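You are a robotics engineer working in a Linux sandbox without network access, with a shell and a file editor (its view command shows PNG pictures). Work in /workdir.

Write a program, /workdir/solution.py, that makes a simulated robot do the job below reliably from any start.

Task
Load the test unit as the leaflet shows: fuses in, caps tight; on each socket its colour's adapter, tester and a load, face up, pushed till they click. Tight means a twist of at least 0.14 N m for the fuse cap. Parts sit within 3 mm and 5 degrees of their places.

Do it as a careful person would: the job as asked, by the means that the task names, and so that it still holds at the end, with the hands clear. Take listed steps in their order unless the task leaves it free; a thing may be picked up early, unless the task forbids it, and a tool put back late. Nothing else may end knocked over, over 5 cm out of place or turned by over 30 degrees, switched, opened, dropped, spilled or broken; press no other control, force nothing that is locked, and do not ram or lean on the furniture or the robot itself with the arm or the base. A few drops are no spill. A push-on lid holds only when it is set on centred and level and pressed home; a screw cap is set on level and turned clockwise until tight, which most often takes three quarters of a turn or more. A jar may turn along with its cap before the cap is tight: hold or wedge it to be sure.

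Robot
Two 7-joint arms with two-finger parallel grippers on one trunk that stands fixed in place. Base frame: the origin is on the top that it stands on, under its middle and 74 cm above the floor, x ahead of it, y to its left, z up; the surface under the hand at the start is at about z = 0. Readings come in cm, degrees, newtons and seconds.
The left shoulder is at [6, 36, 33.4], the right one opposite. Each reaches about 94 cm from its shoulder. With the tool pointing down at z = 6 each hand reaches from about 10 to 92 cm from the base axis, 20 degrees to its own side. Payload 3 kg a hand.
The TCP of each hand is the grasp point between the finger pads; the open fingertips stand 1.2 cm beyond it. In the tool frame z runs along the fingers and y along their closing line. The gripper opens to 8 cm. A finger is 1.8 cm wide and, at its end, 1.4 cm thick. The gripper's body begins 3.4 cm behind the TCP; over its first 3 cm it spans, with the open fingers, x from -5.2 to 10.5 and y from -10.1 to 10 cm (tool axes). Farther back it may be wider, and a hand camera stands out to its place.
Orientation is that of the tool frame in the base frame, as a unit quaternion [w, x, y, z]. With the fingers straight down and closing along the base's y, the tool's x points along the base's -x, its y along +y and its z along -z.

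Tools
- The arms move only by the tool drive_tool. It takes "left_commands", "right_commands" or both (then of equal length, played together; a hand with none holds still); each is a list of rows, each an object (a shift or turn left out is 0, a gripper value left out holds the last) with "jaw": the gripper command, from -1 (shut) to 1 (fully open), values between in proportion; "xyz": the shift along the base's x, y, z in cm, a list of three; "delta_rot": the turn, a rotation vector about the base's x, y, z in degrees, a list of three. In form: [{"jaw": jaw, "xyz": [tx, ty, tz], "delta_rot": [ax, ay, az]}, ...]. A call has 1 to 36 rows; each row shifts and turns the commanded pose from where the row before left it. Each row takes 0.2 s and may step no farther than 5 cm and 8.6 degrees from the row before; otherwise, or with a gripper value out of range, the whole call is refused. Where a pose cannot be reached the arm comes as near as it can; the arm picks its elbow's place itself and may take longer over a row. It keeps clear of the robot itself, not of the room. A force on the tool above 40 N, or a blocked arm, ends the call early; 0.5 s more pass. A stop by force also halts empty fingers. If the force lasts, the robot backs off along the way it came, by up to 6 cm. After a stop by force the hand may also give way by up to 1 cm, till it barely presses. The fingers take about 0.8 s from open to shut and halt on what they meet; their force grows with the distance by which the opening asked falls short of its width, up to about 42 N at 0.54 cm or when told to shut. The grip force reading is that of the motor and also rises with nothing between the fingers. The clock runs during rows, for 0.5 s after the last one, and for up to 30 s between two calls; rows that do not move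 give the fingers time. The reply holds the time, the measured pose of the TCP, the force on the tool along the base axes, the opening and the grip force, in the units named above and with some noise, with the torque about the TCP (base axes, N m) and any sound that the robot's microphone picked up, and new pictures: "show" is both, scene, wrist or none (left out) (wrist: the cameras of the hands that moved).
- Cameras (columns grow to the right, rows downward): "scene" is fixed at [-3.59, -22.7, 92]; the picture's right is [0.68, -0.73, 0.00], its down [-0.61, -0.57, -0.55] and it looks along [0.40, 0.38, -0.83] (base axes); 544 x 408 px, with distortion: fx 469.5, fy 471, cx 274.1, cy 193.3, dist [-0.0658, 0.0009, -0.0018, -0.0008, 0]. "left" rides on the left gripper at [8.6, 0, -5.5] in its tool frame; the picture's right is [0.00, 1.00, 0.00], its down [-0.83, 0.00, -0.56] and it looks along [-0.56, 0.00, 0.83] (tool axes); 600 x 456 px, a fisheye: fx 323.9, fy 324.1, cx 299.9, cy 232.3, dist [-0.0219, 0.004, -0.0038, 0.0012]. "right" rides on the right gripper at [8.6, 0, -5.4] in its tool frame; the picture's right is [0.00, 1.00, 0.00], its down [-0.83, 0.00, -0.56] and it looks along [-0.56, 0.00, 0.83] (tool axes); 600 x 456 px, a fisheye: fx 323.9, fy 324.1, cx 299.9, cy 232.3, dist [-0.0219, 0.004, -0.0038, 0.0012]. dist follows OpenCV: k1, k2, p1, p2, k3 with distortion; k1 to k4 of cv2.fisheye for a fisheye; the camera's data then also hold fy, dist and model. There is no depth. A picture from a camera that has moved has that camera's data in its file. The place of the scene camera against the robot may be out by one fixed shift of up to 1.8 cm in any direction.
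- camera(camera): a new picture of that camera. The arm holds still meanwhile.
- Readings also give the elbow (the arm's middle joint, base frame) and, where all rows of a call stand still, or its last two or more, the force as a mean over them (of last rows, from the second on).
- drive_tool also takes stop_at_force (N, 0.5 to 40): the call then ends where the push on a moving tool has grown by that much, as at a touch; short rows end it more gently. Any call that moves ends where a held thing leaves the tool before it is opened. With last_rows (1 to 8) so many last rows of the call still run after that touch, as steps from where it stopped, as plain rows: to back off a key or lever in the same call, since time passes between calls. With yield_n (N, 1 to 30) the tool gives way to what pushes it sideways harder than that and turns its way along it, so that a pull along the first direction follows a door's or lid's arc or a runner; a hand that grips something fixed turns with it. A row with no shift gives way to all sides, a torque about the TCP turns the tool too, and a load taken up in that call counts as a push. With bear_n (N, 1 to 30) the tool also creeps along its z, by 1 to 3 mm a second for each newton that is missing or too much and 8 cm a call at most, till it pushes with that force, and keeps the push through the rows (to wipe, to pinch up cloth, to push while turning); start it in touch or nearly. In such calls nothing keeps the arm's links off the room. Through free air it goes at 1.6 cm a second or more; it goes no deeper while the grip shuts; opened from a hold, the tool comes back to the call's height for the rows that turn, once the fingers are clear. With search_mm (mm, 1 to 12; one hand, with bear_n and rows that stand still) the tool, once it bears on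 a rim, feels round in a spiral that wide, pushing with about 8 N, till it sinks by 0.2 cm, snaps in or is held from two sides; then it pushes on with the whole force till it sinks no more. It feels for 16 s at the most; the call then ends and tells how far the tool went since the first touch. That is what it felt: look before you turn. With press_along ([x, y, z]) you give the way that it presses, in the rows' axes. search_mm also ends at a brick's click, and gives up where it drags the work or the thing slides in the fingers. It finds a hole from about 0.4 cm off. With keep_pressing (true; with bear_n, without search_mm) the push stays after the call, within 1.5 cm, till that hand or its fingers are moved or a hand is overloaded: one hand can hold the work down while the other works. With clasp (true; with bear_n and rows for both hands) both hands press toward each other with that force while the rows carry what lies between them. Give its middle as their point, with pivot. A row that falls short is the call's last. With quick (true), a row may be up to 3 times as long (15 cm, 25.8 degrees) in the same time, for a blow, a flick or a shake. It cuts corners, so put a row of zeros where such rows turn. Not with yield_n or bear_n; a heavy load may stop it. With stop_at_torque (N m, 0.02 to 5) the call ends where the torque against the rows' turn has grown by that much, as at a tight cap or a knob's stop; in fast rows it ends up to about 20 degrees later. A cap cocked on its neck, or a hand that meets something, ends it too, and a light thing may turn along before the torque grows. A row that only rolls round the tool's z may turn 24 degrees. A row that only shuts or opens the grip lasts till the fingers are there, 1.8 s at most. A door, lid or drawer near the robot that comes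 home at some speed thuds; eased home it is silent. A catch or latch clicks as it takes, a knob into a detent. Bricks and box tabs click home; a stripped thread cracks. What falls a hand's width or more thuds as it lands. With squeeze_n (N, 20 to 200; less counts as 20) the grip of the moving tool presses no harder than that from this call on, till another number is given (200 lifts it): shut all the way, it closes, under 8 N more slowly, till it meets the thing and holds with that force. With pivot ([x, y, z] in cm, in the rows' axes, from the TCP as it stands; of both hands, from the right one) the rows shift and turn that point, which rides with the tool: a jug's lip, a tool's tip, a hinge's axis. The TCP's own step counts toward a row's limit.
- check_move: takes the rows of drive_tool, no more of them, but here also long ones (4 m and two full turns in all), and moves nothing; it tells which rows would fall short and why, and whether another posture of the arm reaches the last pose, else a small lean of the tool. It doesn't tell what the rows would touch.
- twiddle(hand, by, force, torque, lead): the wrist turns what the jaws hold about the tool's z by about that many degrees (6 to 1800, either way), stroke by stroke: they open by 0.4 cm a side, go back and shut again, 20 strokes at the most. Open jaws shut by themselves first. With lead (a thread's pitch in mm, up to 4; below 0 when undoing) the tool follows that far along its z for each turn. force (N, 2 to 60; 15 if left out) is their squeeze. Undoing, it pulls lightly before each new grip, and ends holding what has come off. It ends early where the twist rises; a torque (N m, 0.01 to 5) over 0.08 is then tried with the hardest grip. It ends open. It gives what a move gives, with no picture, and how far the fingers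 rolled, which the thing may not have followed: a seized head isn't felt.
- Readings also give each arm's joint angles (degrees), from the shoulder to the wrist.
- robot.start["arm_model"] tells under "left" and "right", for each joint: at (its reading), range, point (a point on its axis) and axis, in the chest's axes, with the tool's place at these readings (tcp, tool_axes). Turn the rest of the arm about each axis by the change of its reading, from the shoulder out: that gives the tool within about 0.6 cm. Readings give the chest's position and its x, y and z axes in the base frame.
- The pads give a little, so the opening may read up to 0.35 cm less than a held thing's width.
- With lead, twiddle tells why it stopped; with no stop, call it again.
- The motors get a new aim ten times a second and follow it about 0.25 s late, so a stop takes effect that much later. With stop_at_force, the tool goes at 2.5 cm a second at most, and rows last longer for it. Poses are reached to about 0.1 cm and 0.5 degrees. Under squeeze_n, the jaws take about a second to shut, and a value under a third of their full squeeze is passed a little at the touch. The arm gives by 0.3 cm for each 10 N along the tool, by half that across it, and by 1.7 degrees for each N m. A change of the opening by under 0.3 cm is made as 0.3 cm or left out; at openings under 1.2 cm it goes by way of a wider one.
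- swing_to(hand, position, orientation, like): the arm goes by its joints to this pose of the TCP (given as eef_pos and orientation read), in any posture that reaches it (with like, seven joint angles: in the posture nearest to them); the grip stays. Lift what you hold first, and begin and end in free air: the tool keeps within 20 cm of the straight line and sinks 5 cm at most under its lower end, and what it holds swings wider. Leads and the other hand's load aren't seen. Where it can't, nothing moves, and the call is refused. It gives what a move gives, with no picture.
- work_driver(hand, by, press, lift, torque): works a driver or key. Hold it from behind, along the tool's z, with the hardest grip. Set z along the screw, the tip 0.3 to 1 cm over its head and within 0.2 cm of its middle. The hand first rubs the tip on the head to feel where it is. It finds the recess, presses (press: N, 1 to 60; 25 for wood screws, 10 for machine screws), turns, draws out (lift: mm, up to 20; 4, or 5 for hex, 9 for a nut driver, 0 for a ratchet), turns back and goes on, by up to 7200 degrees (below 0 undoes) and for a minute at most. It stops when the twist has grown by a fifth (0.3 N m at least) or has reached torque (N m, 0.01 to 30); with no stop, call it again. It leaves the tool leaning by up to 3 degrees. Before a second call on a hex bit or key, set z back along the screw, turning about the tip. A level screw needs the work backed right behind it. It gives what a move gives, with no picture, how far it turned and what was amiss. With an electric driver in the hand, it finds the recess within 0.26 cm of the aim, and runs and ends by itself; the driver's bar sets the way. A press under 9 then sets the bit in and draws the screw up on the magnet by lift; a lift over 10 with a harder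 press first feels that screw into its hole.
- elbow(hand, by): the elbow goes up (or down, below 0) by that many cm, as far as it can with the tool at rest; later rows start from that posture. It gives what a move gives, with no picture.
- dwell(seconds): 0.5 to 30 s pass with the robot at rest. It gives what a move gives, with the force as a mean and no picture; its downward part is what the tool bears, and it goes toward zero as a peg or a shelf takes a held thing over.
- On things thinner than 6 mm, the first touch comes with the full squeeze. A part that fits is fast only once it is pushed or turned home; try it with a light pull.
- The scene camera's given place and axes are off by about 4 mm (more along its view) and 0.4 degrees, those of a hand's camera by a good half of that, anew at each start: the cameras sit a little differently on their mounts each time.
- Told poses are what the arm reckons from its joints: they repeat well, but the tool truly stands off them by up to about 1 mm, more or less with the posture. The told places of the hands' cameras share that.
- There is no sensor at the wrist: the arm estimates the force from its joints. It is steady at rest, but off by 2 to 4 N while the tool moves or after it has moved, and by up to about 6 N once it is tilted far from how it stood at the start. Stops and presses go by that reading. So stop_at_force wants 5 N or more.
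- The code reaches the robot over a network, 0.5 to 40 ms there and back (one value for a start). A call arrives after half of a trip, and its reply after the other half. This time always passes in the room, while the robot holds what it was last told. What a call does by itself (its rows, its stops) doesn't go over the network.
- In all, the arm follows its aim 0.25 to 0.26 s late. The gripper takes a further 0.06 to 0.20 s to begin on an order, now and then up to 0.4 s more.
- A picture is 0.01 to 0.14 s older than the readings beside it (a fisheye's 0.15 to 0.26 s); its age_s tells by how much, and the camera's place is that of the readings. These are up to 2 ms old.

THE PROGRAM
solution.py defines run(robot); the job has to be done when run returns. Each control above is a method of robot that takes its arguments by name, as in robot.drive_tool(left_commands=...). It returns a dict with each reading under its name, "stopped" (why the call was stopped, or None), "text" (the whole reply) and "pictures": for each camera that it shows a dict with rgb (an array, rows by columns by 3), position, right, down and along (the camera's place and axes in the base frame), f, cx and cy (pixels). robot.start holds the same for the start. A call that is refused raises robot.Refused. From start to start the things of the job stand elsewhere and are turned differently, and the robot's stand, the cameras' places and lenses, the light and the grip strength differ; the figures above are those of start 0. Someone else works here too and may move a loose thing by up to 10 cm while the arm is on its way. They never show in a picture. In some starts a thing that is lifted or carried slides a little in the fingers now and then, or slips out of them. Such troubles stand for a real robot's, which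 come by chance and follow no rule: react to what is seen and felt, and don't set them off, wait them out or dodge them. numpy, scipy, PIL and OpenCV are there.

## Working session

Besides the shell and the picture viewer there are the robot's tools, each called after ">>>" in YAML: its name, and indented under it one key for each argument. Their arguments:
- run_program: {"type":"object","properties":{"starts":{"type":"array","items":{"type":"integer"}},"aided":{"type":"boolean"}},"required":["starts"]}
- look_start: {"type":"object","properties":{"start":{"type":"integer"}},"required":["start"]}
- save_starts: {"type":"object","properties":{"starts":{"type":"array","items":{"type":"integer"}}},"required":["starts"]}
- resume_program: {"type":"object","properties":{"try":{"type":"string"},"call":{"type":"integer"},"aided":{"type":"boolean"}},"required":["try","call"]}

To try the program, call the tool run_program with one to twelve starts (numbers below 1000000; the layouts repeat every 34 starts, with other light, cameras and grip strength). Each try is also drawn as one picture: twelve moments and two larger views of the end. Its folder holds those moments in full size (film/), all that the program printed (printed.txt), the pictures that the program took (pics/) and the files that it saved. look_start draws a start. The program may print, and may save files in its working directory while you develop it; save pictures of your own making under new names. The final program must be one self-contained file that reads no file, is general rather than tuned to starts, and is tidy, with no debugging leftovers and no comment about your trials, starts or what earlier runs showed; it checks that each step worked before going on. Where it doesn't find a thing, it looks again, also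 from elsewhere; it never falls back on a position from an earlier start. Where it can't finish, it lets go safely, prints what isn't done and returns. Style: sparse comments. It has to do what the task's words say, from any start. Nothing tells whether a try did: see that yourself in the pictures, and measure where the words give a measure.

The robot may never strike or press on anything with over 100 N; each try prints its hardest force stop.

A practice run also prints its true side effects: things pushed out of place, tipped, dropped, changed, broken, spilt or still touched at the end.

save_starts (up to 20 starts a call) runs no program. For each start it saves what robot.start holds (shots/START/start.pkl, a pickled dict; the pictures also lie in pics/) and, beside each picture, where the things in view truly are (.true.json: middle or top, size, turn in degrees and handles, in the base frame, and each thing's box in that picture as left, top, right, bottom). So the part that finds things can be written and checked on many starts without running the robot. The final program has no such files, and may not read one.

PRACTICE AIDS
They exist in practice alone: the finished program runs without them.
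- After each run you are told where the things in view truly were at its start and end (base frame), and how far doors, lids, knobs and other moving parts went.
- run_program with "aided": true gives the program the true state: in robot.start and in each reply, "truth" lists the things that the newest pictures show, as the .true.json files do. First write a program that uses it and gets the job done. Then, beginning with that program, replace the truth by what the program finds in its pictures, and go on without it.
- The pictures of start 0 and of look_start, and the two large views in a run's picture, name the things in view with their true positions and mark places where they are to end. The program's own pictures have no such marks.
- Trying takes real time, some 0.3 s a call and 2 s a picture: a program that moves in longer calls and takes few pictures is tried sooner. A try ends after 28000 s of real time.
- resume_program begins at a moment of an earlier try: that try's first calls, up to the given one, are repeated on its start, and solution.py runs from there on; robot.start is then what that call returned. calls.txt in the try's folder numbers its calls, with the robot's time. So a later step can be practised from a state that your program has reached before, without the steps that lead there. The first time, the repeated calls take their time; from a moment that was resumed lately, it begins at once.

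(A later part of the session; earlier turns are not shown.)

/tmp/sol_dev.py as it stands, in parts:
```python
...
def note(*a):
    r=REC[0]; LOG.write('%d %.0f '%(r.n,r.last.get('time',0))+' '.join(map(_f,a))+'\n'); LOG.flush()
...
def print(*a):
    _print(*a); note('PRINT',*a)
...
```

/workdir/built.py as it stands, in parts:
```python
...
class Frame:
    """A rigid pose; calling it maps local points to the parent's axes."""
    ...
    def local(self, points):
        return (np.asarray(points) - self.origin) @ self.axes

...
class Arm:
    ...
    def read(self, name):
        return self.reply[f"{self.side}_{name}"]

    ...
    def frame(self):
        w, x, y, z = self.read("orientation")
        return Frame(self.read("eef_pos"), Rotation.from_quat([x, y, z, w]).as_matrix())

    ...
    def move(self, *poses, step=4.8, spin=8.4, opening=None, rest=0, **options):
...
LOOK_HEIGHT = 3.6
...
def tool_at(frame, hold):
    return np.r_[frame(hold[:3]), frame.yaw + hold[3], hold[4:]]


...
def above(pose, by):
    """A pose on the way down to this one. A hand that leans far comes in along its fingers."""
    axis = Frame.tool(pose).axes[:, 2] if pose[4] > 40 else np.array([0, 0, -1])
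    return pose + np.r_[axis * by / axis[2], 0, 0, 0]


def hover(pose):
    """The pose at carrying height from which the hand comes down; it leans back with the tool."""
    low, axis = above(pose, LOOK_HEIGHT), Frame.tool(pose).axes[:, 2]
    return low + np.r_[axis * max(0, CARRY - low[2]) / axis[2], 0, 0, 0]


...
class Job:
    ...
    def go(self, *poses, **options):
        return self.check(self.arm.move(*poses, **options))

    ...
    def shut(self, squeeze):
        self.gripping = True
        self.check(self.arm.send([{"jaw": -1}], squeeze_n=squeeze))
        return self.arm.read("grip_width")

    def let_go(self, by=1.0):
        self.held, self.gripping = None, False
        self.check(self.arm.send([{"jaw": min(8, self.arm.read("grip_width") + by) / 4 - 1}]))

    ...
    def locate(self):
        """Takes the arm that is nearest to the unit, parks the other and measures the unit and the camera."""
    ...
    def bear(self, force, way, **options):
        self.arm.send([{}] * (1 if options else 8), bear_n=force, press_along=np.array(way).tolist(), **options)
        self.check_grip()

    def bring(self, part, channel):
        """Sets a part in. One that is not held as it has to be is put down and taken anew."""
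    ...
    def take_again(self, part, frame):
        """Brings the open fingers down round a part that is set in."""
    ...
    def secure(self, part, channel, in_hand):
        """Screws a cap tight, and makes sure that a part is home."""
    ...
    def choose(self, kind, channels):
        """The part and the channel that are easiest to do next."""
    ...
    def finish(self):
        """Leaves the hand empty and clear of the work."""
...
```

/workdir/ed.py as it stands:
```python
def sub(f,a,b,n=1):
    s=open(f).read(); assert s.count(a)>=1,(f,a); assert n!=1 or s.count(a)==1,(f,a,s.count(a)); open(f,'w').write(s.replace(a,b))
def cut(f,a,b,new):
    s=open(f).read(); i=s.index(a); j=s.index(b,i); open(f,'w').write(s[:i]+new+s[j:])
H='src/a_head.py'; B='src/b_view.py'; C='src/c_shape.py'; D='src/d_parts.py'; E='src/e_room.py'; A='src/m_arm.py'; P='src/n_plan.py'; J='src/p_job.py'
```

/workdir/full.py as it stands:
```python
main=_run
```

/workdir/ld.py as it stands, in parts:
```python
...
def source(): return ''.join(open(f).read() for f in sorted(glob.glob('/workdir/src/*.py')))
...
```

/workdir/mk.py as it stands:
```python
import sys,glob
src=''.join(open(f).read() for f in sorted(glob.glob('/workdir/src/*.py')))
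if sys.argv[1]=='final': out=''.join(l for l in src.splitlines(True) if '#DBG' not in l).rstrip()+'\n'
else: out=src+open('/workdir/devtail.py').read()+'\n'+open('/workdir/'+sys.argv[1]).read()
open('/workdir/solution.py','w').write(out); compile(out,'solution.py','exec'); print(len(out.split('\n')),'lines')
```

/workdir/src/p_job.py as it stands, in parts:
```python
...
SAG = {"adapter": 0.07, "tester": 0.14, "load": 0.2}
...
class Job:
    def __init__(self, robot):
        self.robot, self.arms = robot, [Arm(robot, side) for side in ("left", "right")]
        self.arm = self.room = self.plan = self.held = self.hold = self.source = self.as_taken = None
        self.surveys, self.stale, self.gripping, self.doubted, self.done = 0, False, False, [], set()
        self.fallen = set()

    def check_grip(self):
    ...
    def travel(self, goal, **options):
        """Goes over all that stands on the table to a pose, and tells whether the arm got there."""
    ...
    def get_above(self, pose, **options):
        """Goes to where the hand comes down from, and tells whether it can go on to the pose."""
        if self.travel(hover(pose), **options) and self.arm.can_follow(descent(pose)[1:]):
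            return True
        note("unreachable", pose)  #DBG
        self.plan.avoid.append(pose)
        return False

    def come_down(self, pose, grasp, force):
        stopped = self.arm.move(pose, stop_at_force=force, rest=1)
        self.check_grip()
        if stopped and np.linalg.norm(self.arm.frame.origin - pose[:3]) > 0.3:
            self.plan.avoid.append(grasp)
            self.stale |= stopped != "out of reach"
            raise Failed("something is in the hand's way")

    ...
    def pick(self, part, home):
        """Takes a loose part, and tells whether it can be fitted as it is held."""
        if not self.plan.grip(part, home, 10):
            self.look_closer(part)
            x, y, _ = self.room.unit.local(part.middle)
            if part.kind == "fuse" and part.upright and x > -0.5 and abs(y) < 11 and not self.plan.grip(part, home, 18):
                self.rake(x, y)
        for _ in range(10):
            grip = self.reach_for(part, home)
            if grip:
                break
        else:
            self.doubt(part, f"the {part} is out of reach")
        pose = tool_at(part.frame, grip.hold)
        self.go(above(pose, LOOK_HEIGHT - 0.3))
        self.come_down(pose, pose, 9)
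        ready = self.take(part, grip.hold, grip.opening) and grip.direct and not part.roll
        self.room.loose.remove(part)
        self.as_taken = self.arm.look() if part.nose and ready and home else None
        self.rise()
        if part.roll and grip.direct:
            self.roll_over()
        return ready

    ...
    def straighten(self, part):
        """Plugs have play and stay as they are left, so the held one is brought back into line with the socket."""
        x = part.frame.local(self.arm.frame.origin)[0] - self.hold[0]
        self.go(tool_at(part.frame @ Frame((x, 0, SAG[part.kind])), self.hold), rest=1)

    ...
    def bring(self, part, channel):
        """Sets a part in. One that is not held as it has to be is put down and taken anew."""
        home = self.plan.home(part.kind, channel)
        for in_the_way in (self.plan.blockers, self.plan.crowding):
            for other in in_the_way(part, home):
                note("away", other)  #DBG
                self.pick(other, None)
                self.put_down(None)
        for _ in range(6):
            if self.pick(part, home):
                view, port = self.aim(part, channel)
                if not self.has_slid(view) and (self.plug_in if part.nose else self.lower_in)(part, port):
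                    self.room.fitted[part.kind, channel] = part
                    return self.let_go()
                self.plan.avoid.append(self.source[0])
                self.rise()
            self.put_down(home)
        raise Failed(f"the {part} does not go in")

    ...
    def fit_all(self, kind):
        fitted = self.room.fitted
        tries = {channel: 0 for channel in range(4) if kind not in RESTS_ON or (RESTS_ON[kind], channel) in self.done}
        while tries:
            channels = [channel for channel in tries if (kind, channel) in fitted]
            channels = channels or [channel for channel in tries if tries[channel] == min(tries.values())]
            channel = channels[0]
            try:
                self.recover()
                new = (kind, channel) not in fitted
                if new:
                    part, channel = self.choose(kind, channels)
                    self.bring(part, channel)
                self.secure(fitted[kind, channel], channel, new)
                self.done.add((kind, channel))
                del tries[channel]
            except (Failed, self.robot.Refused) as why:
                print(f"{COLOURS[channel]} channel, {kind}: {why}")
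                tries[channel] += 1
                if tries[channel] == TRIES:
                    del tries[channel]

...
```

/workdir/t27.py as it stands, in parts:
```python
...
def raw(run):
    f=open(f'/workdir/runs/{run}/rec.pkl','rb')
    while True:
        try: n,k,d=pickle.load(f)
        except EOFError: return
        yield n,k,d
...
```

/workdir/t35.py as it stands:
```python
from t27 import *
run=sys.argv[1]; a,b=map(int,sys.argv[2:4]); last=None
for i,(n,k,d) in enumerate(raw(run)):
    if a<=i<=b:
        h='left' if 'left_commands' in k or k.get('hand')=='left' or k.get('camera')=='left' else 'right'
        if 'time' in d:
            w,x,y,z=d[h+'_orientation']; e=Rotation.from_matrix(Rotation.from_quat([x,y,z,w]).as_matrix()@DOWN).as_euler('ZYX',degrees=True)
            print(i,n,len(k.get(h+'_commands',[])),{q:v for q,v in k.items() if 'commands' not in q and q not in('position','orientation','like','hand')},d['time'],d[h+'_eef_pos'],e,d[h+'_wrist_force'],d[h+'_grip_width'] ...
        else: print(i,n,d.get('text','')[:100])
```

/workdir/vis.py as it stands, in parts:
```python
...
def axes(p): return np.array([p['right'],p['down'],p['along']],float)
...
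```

```bash
cd /workdir && cat > t69.py <<'E'
from t27 import *
import os,re
rows=[]
for run in sorted(os.path.basename(p) for p in glob.glob('runs/04[0-3]_start*')):
    T=open(f'runs/{run}/log.txt').readlines(); C={}
    for i,l in enumerate(T):
        if re.search(r' at load .*snap',l):
            p=[x for x in T[:i] if ' pick load' in x][-1]; C[int(l.split()[0])]=np.array(re.findall(r'\[(.*?)\]',p)[1].split(),float)
    if not C: continue
    D={i:d for i,(n,k,d) in enumerate(raw(run)) if any(0<=i-c<=3 for c in C)}
    for c,hold in C.items():
        h=min(('left','right'),key=lambda s:D[c][s+'_eef_pos'][2]); y=D[c][h+'_eef_pos'][1]; r=[]
        for j in range(4):
            t=[t for t in D[c+j].get('truth') or [] if t['name'][:4]=='load' and abs(t['centre'][1]-y)<1 and t['centre'][2]>2.5]
            r.append((t[0]['centre'][2],t[0]['tilt']) if t else None)
        if all(r): rows.append((r[3][0],r[3][1],r[0],r[1],hold[[0,2,4]].tolist(),D[c+1][h+'_wrist_force'],run,c))
pickle.dump(rows,open('det/sag.pkl','wb'))
rows.sort(key=lambda r:(r[0],-r[1]))
print(len(rows),collections.Counter((r[0],r[1]) for r in rows))
for r in rows[:22]: print(r)
for z in sorted({r[3][0] for r in rows}): print(z,collections.Counter(r[0] for r in rows if r[3][0]==z))
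E
python3 t69.py
```

```text
103 Counter({(3.1, 90): 55, (3.1, 91): 23, (3.0, 91): 15, (3.2, 90): 8, (2.9, 93): 1, (2.9, 92): 1})
(2.9, 93, (3.2, 90), (3.4, 89), [-3.2, 1.0, -15.0], [-19.9, -2.4, -2.5], '043_start81', 852)
(2.9, 92, (3.1, 89), (3.3, 89), [-2.4, 0.59, 15.0], [-23.0, 3.9, -0.7], '042_start58', 708)
(3.0, 91, (3.0, 90), (3.2, 90), [-3.2, 1.0, 0.0], [-24.5, -3.3, 0.1], '041_start27', 1212)
(3.0, 91, (3.0, 89), (3.2, 89), [-2.4, 0.59, 15.0], [-22.5, -1.1, -0.2], '042_start38', 844)
(3.0, 91, (2.8, 92), (3.1, 91), [-2.4, 0.5, 0.0], [-20.7, -2.6, -1.7], '042_start41', 1073)
(3.0, 91, (3.1, 90), (3.3, 89), [-1.7, 1.0, 8.0], [-22.5, -2.4, -2.0], '042_start45', 828)
(3.0, 91, (2.9, 92), (3.2, 90), [-2.4, 0.51, 8.0], [-18.4, -2.5, 1.2], '042_start50', 819)
(3.0, 91, (3.0, 90), (3.3, 89), [-2.4, 0.7, 35.0], [-21.4, -1.8, 0.2], '042_start50', 841)
(3.0, 91, (3.2, 89), (3.3, 89), [-3.2, 1.0, -15.0], [-22.2, -0.2, -2.0], '042_start57', 859)
(3.0, 91, (3.1, 90), (3.2, 90), [-1.7, 0.5, 0.0], [-24.8, 3.8, -0.3], '042_start58', 669)
(3.0, 91, (3.1, 88), (3.3, 89), [-2.4, 0.59, 15.0], [-23.3, 2.5, 0.6], '042_start58', 746)
(3.0, 91, (3.2, 89), (3.3, 90), [-3.2, 0.59, -15.0], [-24.1, 3.0, -1.4], '042_start62', 801)
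(3.0, 91, (3.0, 89), (3.3, 90), [-2.4, 0.59, 15.0], [-22.2, 1.5, -2.9], '043_start70', 1258)
(3.0, 91, (3.0, 91), (3.2, 90), [-2.4, 0.5, 0.0], [-21.3, 3.2, -2.5], '043_start71', 814)
(3.0, 91, (3.0, 90), (3.3, 89), [-2.4, 0.59, 15.0], [-19.4, -0.5, -0.7], '043_start73', 799)
(3.0, 91, (3.0, 91), (3.2, 90), [-2.4, 0.5, 0.0], [-21.2, -4.1, -2.5], '043_start81', 891)
(3.0, 91, (3.1, 90), (3.3, 89), [-2.4, 0.5, 0.0], [-24.2, 1.8, -1.6], '043_start92', 747)
(3.1, 91, (3.0, 90), (3.2, 90), [-2.4, 0.59, 15.0], [-22.7, -1.5, -2.6], '041_start27', 1190)
(3.1, 91, (3.2, 89), (3.2, 89), [-3.2, 0.59, -15.0], [-23.9, 3.9, 2.0], '041_start28', 1064)
(3.1, 91, (2.9, 92), (3.3, 90), [-2.4, 0.51, 8.0], [-20.0, 0.8, 0.7], '041_start29', 978)
(3.1, 91, (3.1, 89), (3.2, 89), [-2.4, 0.59, 15.0], [-20.4, 2.5, -3.2], '041_start32', 928)
(3.1, 91, (3.0, 89), (3.2, 90), [-2.4, 0.5, 0.0], [-20.3, -1.7, -0.3], '041_start4', 866)
3.1 Counter({3.1: 6, 3.0: 1})
3.2 Counter({3.1: 61, 3.2: 8, 3.0: 6})
3.3 Counter({3.1: 11, 3.0: 8, 2.9: 1})
3.4 Counter({2.9: 1})
```

```bash
cd /workdir && cat > e8.py <<'E'
def main(robot):
    job=Job(robot); job.locate(); ch=1
    for kind in ('adapter','tester','load'):
        part,_=job.choose(kind,[ch]); job.bring(part,ch); job.secure(part,ch,True)
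    home=job.plan.home('load',ch); arm=job.arm
    def st():
        T=sorted([t for t in arm.reply.get('truth') or [] if t['name'][:4] in('load','usb ','powe') and abs(t['centre'][1]-home.origin[1])<1 and t['centre'][2]>2.5],key=lambda t:t['centre'][0])
        return ' '.join('%.1f,%.1f/%d'%(t['centre'][0],t['centre'][2],t['tilt']) for t in T[:2])+' F%.0f,%.0f'%tuple(arm.read('wrist_force')[::2])
    hold,opening=job.take_again(part,home); part.frame=home
    for rep in range(2):
      for ease in (0,0.3):
        for sag in (0.05,0.13,0.2,0.3,0.45):
            job.go(tool_at(home,hold)+(0,0,-0.1,0,0,0),rest=1)
            job.shut(200); job.hold=hold
            job.bear(25,home.axes[:,0]); a=st()
            x=home.local(arm.frame.origin)[0]-hold[0]
            job.go(tool_at(home@Frame((x-ease,0,sag)),hold),rest=1); b=st()
            job.let_go(); note('EXP',ease,sag,a,'|',b,'|',st())
    job.finish()
E
python3 mk.py e8.py
```

```text
1679 lines
```

>>> run_program:
  starts: [0,1,2]
  aided: true

```text
start 0: the program ran to its end; ended at 354 s after 253 calls; force stops 0; side effects: none; picture: runs/044_start0/film.png
truly, at the start (base frame, cm): cartridge fuse middle [43.7, 33.0, 1.9], turned 73.0 degrees; cartridge fuse middle [39.8, 3.7, 1.9], turned 166.0 degrees; cartridge fuse middle [36.3, 21.1, 1.9], turned -79.0 degrees; cartridge fuse middle [14.0, -1.0, 1.9], turned -179.0 degrees; power adapter middle [38.0, 39.8, 1.6], turned -85.0 degrees; usb tester middle [23.4, -12.2, 0.8], turned -78.0 degrees; load resistor middle [32.0, 10.0, 1.0], turned -114.0 degrees; fuse cap middle [18.2, 20.8, 1.4], turned -49.0 degrees; power adapter middle [28.6, 40.0, 1.6], turned -94.0 degrees; usb tester middle [22.1, 1.3, 0.8], turned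 -91.0 degrees; load resistor middle [37.0, -9.4, 1.0], turned -114.0 degrees; fuse cap middle [43.2, 20.6, 1.4], turned -102.0 degrees; power adapter middle [38.4, 47.0, 1.6], turned -87.0 degrees; usb tester middle [37.1, -2.0, 0.8], turned -93.0 degrees; load resistor middle [39.8, 11.8, 1.0], turned -117.0 degrees; fuse cap middle [38.9, 58.0, 1.4], turned 112.0 degrees
truly, at the end (base frame, cm): cartridge fuse middle [43.7, 33.0, 1.9], turned 73.0 degrees; cartridge fuse middle [39.8, 3.7, 1.9], turned 166.0 degrees; cartridge fuse middle [28.2, -5.4, 1.9], turned -79.0 degrees; cartridge fuse middle [14.0, -1.0, 1.9], turned -179.0 degrees; power adapter middle [38.0, 39.8, 1.6], turned -85.0 degrees; usb tester middle [23.4, -12.2, 0.8], turned -78.0 degrees; load resistor middle [32.8, 23.8, 3.1], turned -90.0 degrees; fuse cap middle [18.2, 20.8, 1.4], turned -49.0 degrees; power adapter middle [43.3, 23.8, 3.2], turned -90.0 degrees; usb tester middle [37.7, 23.8, 3.1], turned -90.0 degrees; load resistor middle [37.0, -9.4, 1.0], turned -114.0 degrees; fuse cap middle [13.0, 6.6, 1.4], turned -102.0 degrees; power adapter middle [38.4, 47.0, 1.6], turned -87.0 degrees; usb tester middle [37.1, -2.0, 0.8], turned -93.0 degrees; load resistor middle [39.8, 11.8, 1.0], turned -117.0 degrees; fuse cap middle [38.9, 58.0, 1.4], turned 112.0 degrees
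end t=354.0 cpu=27 calls=253

start 1: the program ran to its end; ended at 58 s after 30 calls; force stops 0; side effects: none; picture: runs/044_start1/film.png
truly, at the start (base frame, cm): cartridge fuse middle [19.3, -6.0, 1.9], turned 4.0 degrees; cartridge fuse middle [26.6, 29.5, 1.9], turned -10.0 degrees; cartridge fuse middle [14.8, 7.6, 1.9], turned 1.0 degrees; cartridge fuse middle [39.1, 56.0, 1.9], turned 98.0 degrees; power adapter middle [37.8, 38.7, 1.6], turned -90.0 degrees; usb tester middle [25.7, -11.3, 0.8], turned -110.0 degrees; load resistor middle [25.1, 7.6, 1.0], turned -74.0 degrees; fuse cap middle [14.3, -1.5, 1.4], turned -132.0 degrees; power adapter middle [27.9, 40.8, 1.6], turned -89.0 degrees; usb tester middle [24.9, -3.3, 0.8], turned -120.0 degrees; load resistor middle [35.8, -12.3, 1.0], turned -111.0 degrees; fuse cap middle [14.5, 16.6, 1.4], turned -166.0 degrees; power adapter middle [38.6, 46.8, 1.6], turned -87.0 degrees; usb tester middle [36.1, -3.7, 0.8], turned -72.0 degrees; load resistor middle [38.7, 9.2, 1.0], turned -120.0 degrees; fuse cap middle [61.9, 47.8, 1.4], turned -159.0 degrees
truly, at the end (base frame, cm): cartridge fuse middle [19.3, -6.0, 1.9], turned 4.0 degrees; cartridge fuse middle [26.6, 29.5, 1.9], turned -10.0 degrees; cartridge fuse middle [14.8, 7.6, 1.9], turned 1.0 degrees; cartridge fuse middle [39.1, 56.0, 1.9], turned 98.0 degrees; power adapter middle [37.8, 38.7, 1.6], turned -90.0 degrees; usb tester middle [25.7, -11.3, 0.8], turned -110.0 degrees; load resistor middle [25.1, 7.6, 1.0], turned -74.0 degrees; fuse cap middle [14.3, -1.5, 1.4], turned -132.0 degrees; power adapter middle [27.9, 40.8, 1.6], turned -89.0 degrees; usb tester middle [24.9, -3.3, 0.8], turned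 -120.0 degrees; load resistor middle [35.8, -12.3, 1.0], turned -111.0 degrees; fuse cap middle [14.5, 16.6, 1.4], turned -166.0 degrees; power adapter middle [38.6, 46.8, 1.6], turned -87.0 degrees; usb tester middle [36.1, -3.7, 0.8], turned -72.0 degrees; load resistor middle [38.7, 9.2, 1.0], turned -120.0 degrees; fuse cap middle [61.9, 47.8, 1.4], turned -159.0 degrees
CRASH Failed('the arm stopped: out of reach') check:1086 < go:1090 < pick:1275 < bring:1460 < main:1663 < run:1655
end t=57.6 cpu=22 calls=30

start 2: the program ran to its end; ended at 44 s after 24 calls; force stops 0; side effects: none; picture: runs/044_start2/film.png
truly, at the start (base frame, cm): cartridge fuse middle [40.4, -27.0, 1.9], turned -94.0 degrees; cartridge fuse middle [36.1, -28.8, 1.9], turned -41.0 degrees; cartridge fuse middle [41.5, -10.6, 1.9], turned -27.0 degrees; cartridge fuse middle [30.4, -16.3, 1.9], turned -116.0 degrees; power adapter middle [37.6, 0.4, 1.6], turned -84.0 degrees; usb tester middle [22.6, -43.6, 0.8], turned -117.0 degrees; load resistor middle [23.8, -32.8, 1.0], turned -102.0 degrees; fuse cap middle [14.2, -5.9, 1.4], turned 111.0 degrees; power adapter middle [28.6, 0.0, 1.6], turned -94.0 degrees; usb tester middle [25.7, -38.2, 0.8], turned -91.0 degrees; load resistor middle [33.5, -52.6, 1.0], turned -102.0 degrees; fuse cap middle [38.3, -21.5, 1.4], turned -89.0 degrees; power adapter middle [38.4, 7.0, 1.6], turned -87.0 degrees; usb tester middle [33.3, -43.0, 0.8], turned -89.0 degrees; load resistor middle [48.1, -41.1, 1.0], turned -89.0 degrees; fuse cap middle [32.1, -26.5, 1.4], turned -90.0 degrees
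truly, at the end (base frame, cm): cartridge fuse middle [40.4, -27.0, 1.9], turned -94.0 degrees; cartridge fuse middle [36.1, -28.8, 1.9], turned -41.0 degrees; cartridge fuse middle [41.5, -10.6, 1.9], turned -27.0 degrees; cartridge fuse middle [30.4, -16.3, 1.9], turned -116.0 degrees; power adapter middle [37.6, 0.4, 1.6], turned -84.0 degrees; usb tester middle [22.6, -43.6, 0.8], turned -117.0 degrees; load resistor middle [23.8, -32.8, 1.0], turned -102.0 degrees; fuse cap middle [14.2, -5.9, 1.4], turned 111.0 degrees; power adapter middle [28.6, 0.0, 1.6], turned -94.0 degrees; usb tester middle [25.7, -38.2, 0.8], turned -91.0 degrees; load resistor middle [33.5, -52.6, 1.0], turned -102.0 degrees; fuse cap middle [35.4, -13.2, 1.4], turned -91.0 degrees; power adapter middle [38.4, 7.0, 1.6], turned -87.0 degrees; usb tester middle [33.3, -43.0, 0.8], turned -89.0 degrees; load resistor middle [48.1, -41.1, 1.0], turned -89.0 degrees; fuse cap middle [32.1, -26.5, 1.4], turned -90.0 degrees
CRASH Failed('the cap is not where it was') doubt:1220 < reach_for:1253 < pick:1269 < bring:1457 < main:1663 < run:1655
end t=44.4 cpu=18 calls=24
```

```bash
cd /workdir && grep EXP runs/044_start0/log.txt | cut -d' ' -f4- ; tail -8 runs/044_start1/log.txt | cut -c1-260; python3 t35.py 044_start1 24 30 | cut -c1-200
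```

```text
0 0.05 32.8,3.0/91 37.7,3.1/91 F-26,4 | 32.8,3.1/91 37.7,3.1/91 F-22,1 | 32.8,3.0/91 37.7,3.1/91 F0,1
0 0.13 32.8,3.0/91 37.7,3.1/91 F-24,3 | 32.8,3.1/91 37.7,3.1/90 F-23,1 | 32.8,3.1/91 37.7,3.1/91 F-0,1
0 0.20 32.8,3.0/90 37.7,3.1/91 F-24,4 | 32.8,3.2/90 37.7,3.2/90 F-22,1 | 32.8,3.1/90 37.7,3.2/90 F-1,0
0 0.30 32.8,3.1/90 37.7,3.1/91 F-26,3 | 32.8,3.2/90 37.7,3.2/90 F-23,-1 | 32.8,3.1/90 37.7,3.1/91 F-0,0
0 0.45 32.8,3.0/90 37.7,3.1/91 F-27,3 | 32.8,3.3/89 37.7,3.2/89 F-22,-2 | 32.8,3.0/91 37.7,3.1/91 F-0,-0
0.30 0.05 32.8,2.9/91 37.7,3.0/92 F-25,4 | 32.8,2.9/91 37.7,3.1/92 F-15,3 | 32.8,3.0/91 37.7,3.1/92 F-1,0
0.30 0.13 32.8,2.9/91 37.7,3.1/92 F-24,4 | 32.8,3.1/91 37.7,3.2/90 F-15,-1 | 32.8,3.1/91 37.7,3.1/91 F-2,1
0.30 0.20 32.8,3.0/90 37.7,3.1/91 F-24,2 | 32.8,3.2/90 37.7,3.2/90 F-16,-1 | 32.8,3.1/90 37.7,3.1/90 F-2,-0
0.30 0.30 32.8,3.0/90 37.7,3.1/91 F-25,3 | 32.8,3.3/90 37.7,3.2/89 F-12,-3 | 32.8,3.1/91 37.7,3.1/91 F-0,-0
0.30 0.45 32.8,3.0/91 37.7,3.1/91 F-24,4 | 32.8,3.3/90 37.7,3.2/89 F-12,-4 | 32.8,3.1/91 37.7,3.1/91 F-1,-1
0 0.05 32.8,3.0/90 37.7,3.1/91 F-24,3 | 32.8,3.0/90 37.7,3.1/91 F-27,2 | 32.8,3.1/91 37.7,3.1/91 F-1,-1
0 0.13 32.8,3.0/90 37.7,3.1/91 F-24,3 | 32.8,3.2/90 37.7,3.2/90 F-26,0 | 32.8,3.1/90 37.7,3.2/90 F-0,-1
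0 0.20 32.8,3.1/90 37.7,3.1/90 F-24,2 | 32.8,3.2/90 37.7,3.2/90 F-24,-1 | 32.8,3.1/91 37.7,3.1/91 F-0,0
0 0.30 32.8,3.0/90 37.7,3.1/91 F-24,4 | 32.8,3.2/90 37.7,3.2/90 F-23,-1 | 32.8,3.1/91 37.7,3.1/91 F-0,-0
0 0.45 32.8,3.1/90 37.7,3.1/91 F-24,2 | 32.8,3.3/90 37.7,3.2/89 F-23,-3 | 32.8,3.0/91 37.7,3.1/91 F-1,0
0.30 0.05 32.8,3.0/91 37.7,3.1/91 F-24,4 | 32.8,3.0/91 37.7,3.1/91 F-15,3 | 32.8,3.0/91 37.7,3.1/91 F-1,1
0.30 0.13 32.8,3.0/91 37.7,3.1/91 F-24,3 | 32.8,3.1/91 37.7,3.2/90 F-12,-2 | 32.8,3.0/91 37.7,3.1/91 F-0,0
0.30 0.20 32.8,3.0/91 37.7,3.1/91 F-24,3 | 32.8,3.2/90 37.7,3.2/90 F-17,0 | 32.8,3.1/90 37.7,3.2/90 F-1,1
0.30 0.30 32.8,3.0/90 37.7,3.1/91 F-27,4 | 32.8,3.3/90 37.7,3.3/89 F-13,-3 | 32.8,3.1/91 37.7,3.1/91 F-1,1
0.30 0.45 32.8,3.0/91 37.7,3.1/91 F-25,4 | 32.8,3.2/90 37.7,3.2/90 F-10,-2 | 32.8,3.1/91 37.7,3.1/90 F-1,-0
21 28 stock 20 {}  cap 0.63 [17. 28.]
25 50 low 2 0.78 [-0.01 -0.06 0.08] 0.52
25 50 pick yellow adapter [-18.04 20.68] 10.12 [-4.1 0 1 20 25 0] 6.80 False 0
29 57 low 1 0.91 [-0.07 -0.07 0.05] -0.38
29 57 face 1.14
30 58 ODD left hand out of reach, approached as far as the arm can: row 1 (row 1: joint 4 at its end (1 is at the shoulder); short by 0.3 cm and 0.0 degrees)
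30 58 PRINT CRASH Failed('the arm stopped: out of reach') check:1086 < go:1090 < pick:1275 < bring:1460 < main:1663 < run:1655
30 58 PRINT end t=57.6 cpu=22 calls=30
24 drive_tool 9 {} 50.1 [35.39, 48.63, 14.01] [43.04 45.04 -0.07] [-0.2, -0.3, -2.5] 7.99 [-15.   9. -14. 140.  12.  76.   6.] [17.79, 41.2, 63.39]  
25 camera taken
26 drive_tool 4 {} 52.9 [28.39, 41.8, 13.04] [20.59 24.58 -0.24] [0.0, 0.8, -1.8] 6.8 [ -9. -16.  -7. 170.   0.  51.   5.] [4.71, 36.9, 65.98]  
27 check_move every row is in reach
28 drive_tool 3 {'stop_at_force': 12} 56.8 [25.54, 40.75, 6.27] [20.81 24.96 -0.35] [1.1, 0.8, -1.0] 6.8 [-29.  -3.  15. 174.   7.  34.   0.] [12.61, 37.2, 65.39]  
29 camera taken
30 drive_tool 1 {} 57.6 [25.54, 40.76, 6.28] [20.81 24.96 -0.35] [1.1, 0.8, -1.1] 6.8 [-29.  -3.  15. 174.   7.  34.   0.] [12.61, 37.2, 65.39]  
```

```bash
cd /workdir && python3 - <<'E'
from ed import *
import re
sub(J,'''        self.go(tool_at(part.frame @ Frame((x, 0, SAG[part.kind])), self.hold), rest=1)''','''        self.go(tool_at(part.frame @ Frame((x - 0.3, 0, SAG[part.kind])), self.hold), rest=1)''')
sub(J,'''        """Plugs have play and stay as they are left, so the held one is brought back into line with the socket."""''','''        """Plugs have play and stay as they are left, so the push is eased and the held one is brought into line."""''')
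sub(J,'''        if self.travel(hover(pose), **options) and self.arm.can_follow''','''        self.target = pose
        if self.travel(hover(pose), **options) and self.arm.can_follow''')
sub(J,'''    def come_down(self, pose, grasp, force):''','''    def come_down(self, pose, force):''')
sub(J,'''            self.plan.avoid.append(grasp)
''','')
s=open(J).read()
s,n=re.subn(r'self\.come_down\((.*), (pose|top), (\d+)\)',r'self.come_down(\1, \3)',s); print(n)
open(J,'w').write(s)
sub(J,'''        self.go(above(pose, LOOK_HEIGHT - 0.3))
''','''        self.arm.move(above(pose, LOOK_HEIGHT - 0.3))
''')
sub(J,'''                self.plan.avoid.append(self.source[0])
''','''                self.plan.avoid.append(self.target)
''')
sub(J,'''                tries[channel] += 1
''','''                self.plan.avoid.append(self.target)
                tries[channel] += 1
''')
sub(J,'''        self.fallen = set()
''','''        self.fallen, self.target = set(), np.zeros(6)
''')
E
grep -n "come_down" src/p_job.py; python3 lg.py 044_start2 0 40 | cut -c1-200
```

```text
7
65:    def come_down(self, pose, force):
198:        self.come_down(above(pose, LOOK_HEIGHT), 12)
225:        self.come_down(pose, 9)
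247:            self.come_down(raised(top, 2), 9)
248:            self.come_down(raised(top, 0.3), 7)
338:        self.come_down(pose, 10)
467:        self.come_down(above(pose, LOOK_HEIGHT), 12)
468:        self.come_down(pose, 9)
0 0 unit 0.78 [44.8 -20.4 0]
20 24 cal [45.08 -19.91 0] -0.02 0.59
20 24 stock 20 {}  yellow tester 0.74 [-20. -18.]
20 24 away cap
20 24 pick cap [-6.76 -1.5] 1.42 [0 0 2.4 15 0 0] 4.30 True 0
24 44 low 1 0.07 [-0.18 -0.14 -0.01] 0.02
24 44 PRINT CRASH Failed('the cap is not where it was') doubt:1220 < reach_for:1253 < pick:1269 < bring:1457 < main:1663 < run:1655
24 44 PRINT end t=44.4 cpu=18 calls=24
```

```bash
cd /workdir && python3 mk.py full.py
```

```text
1662 lines
```

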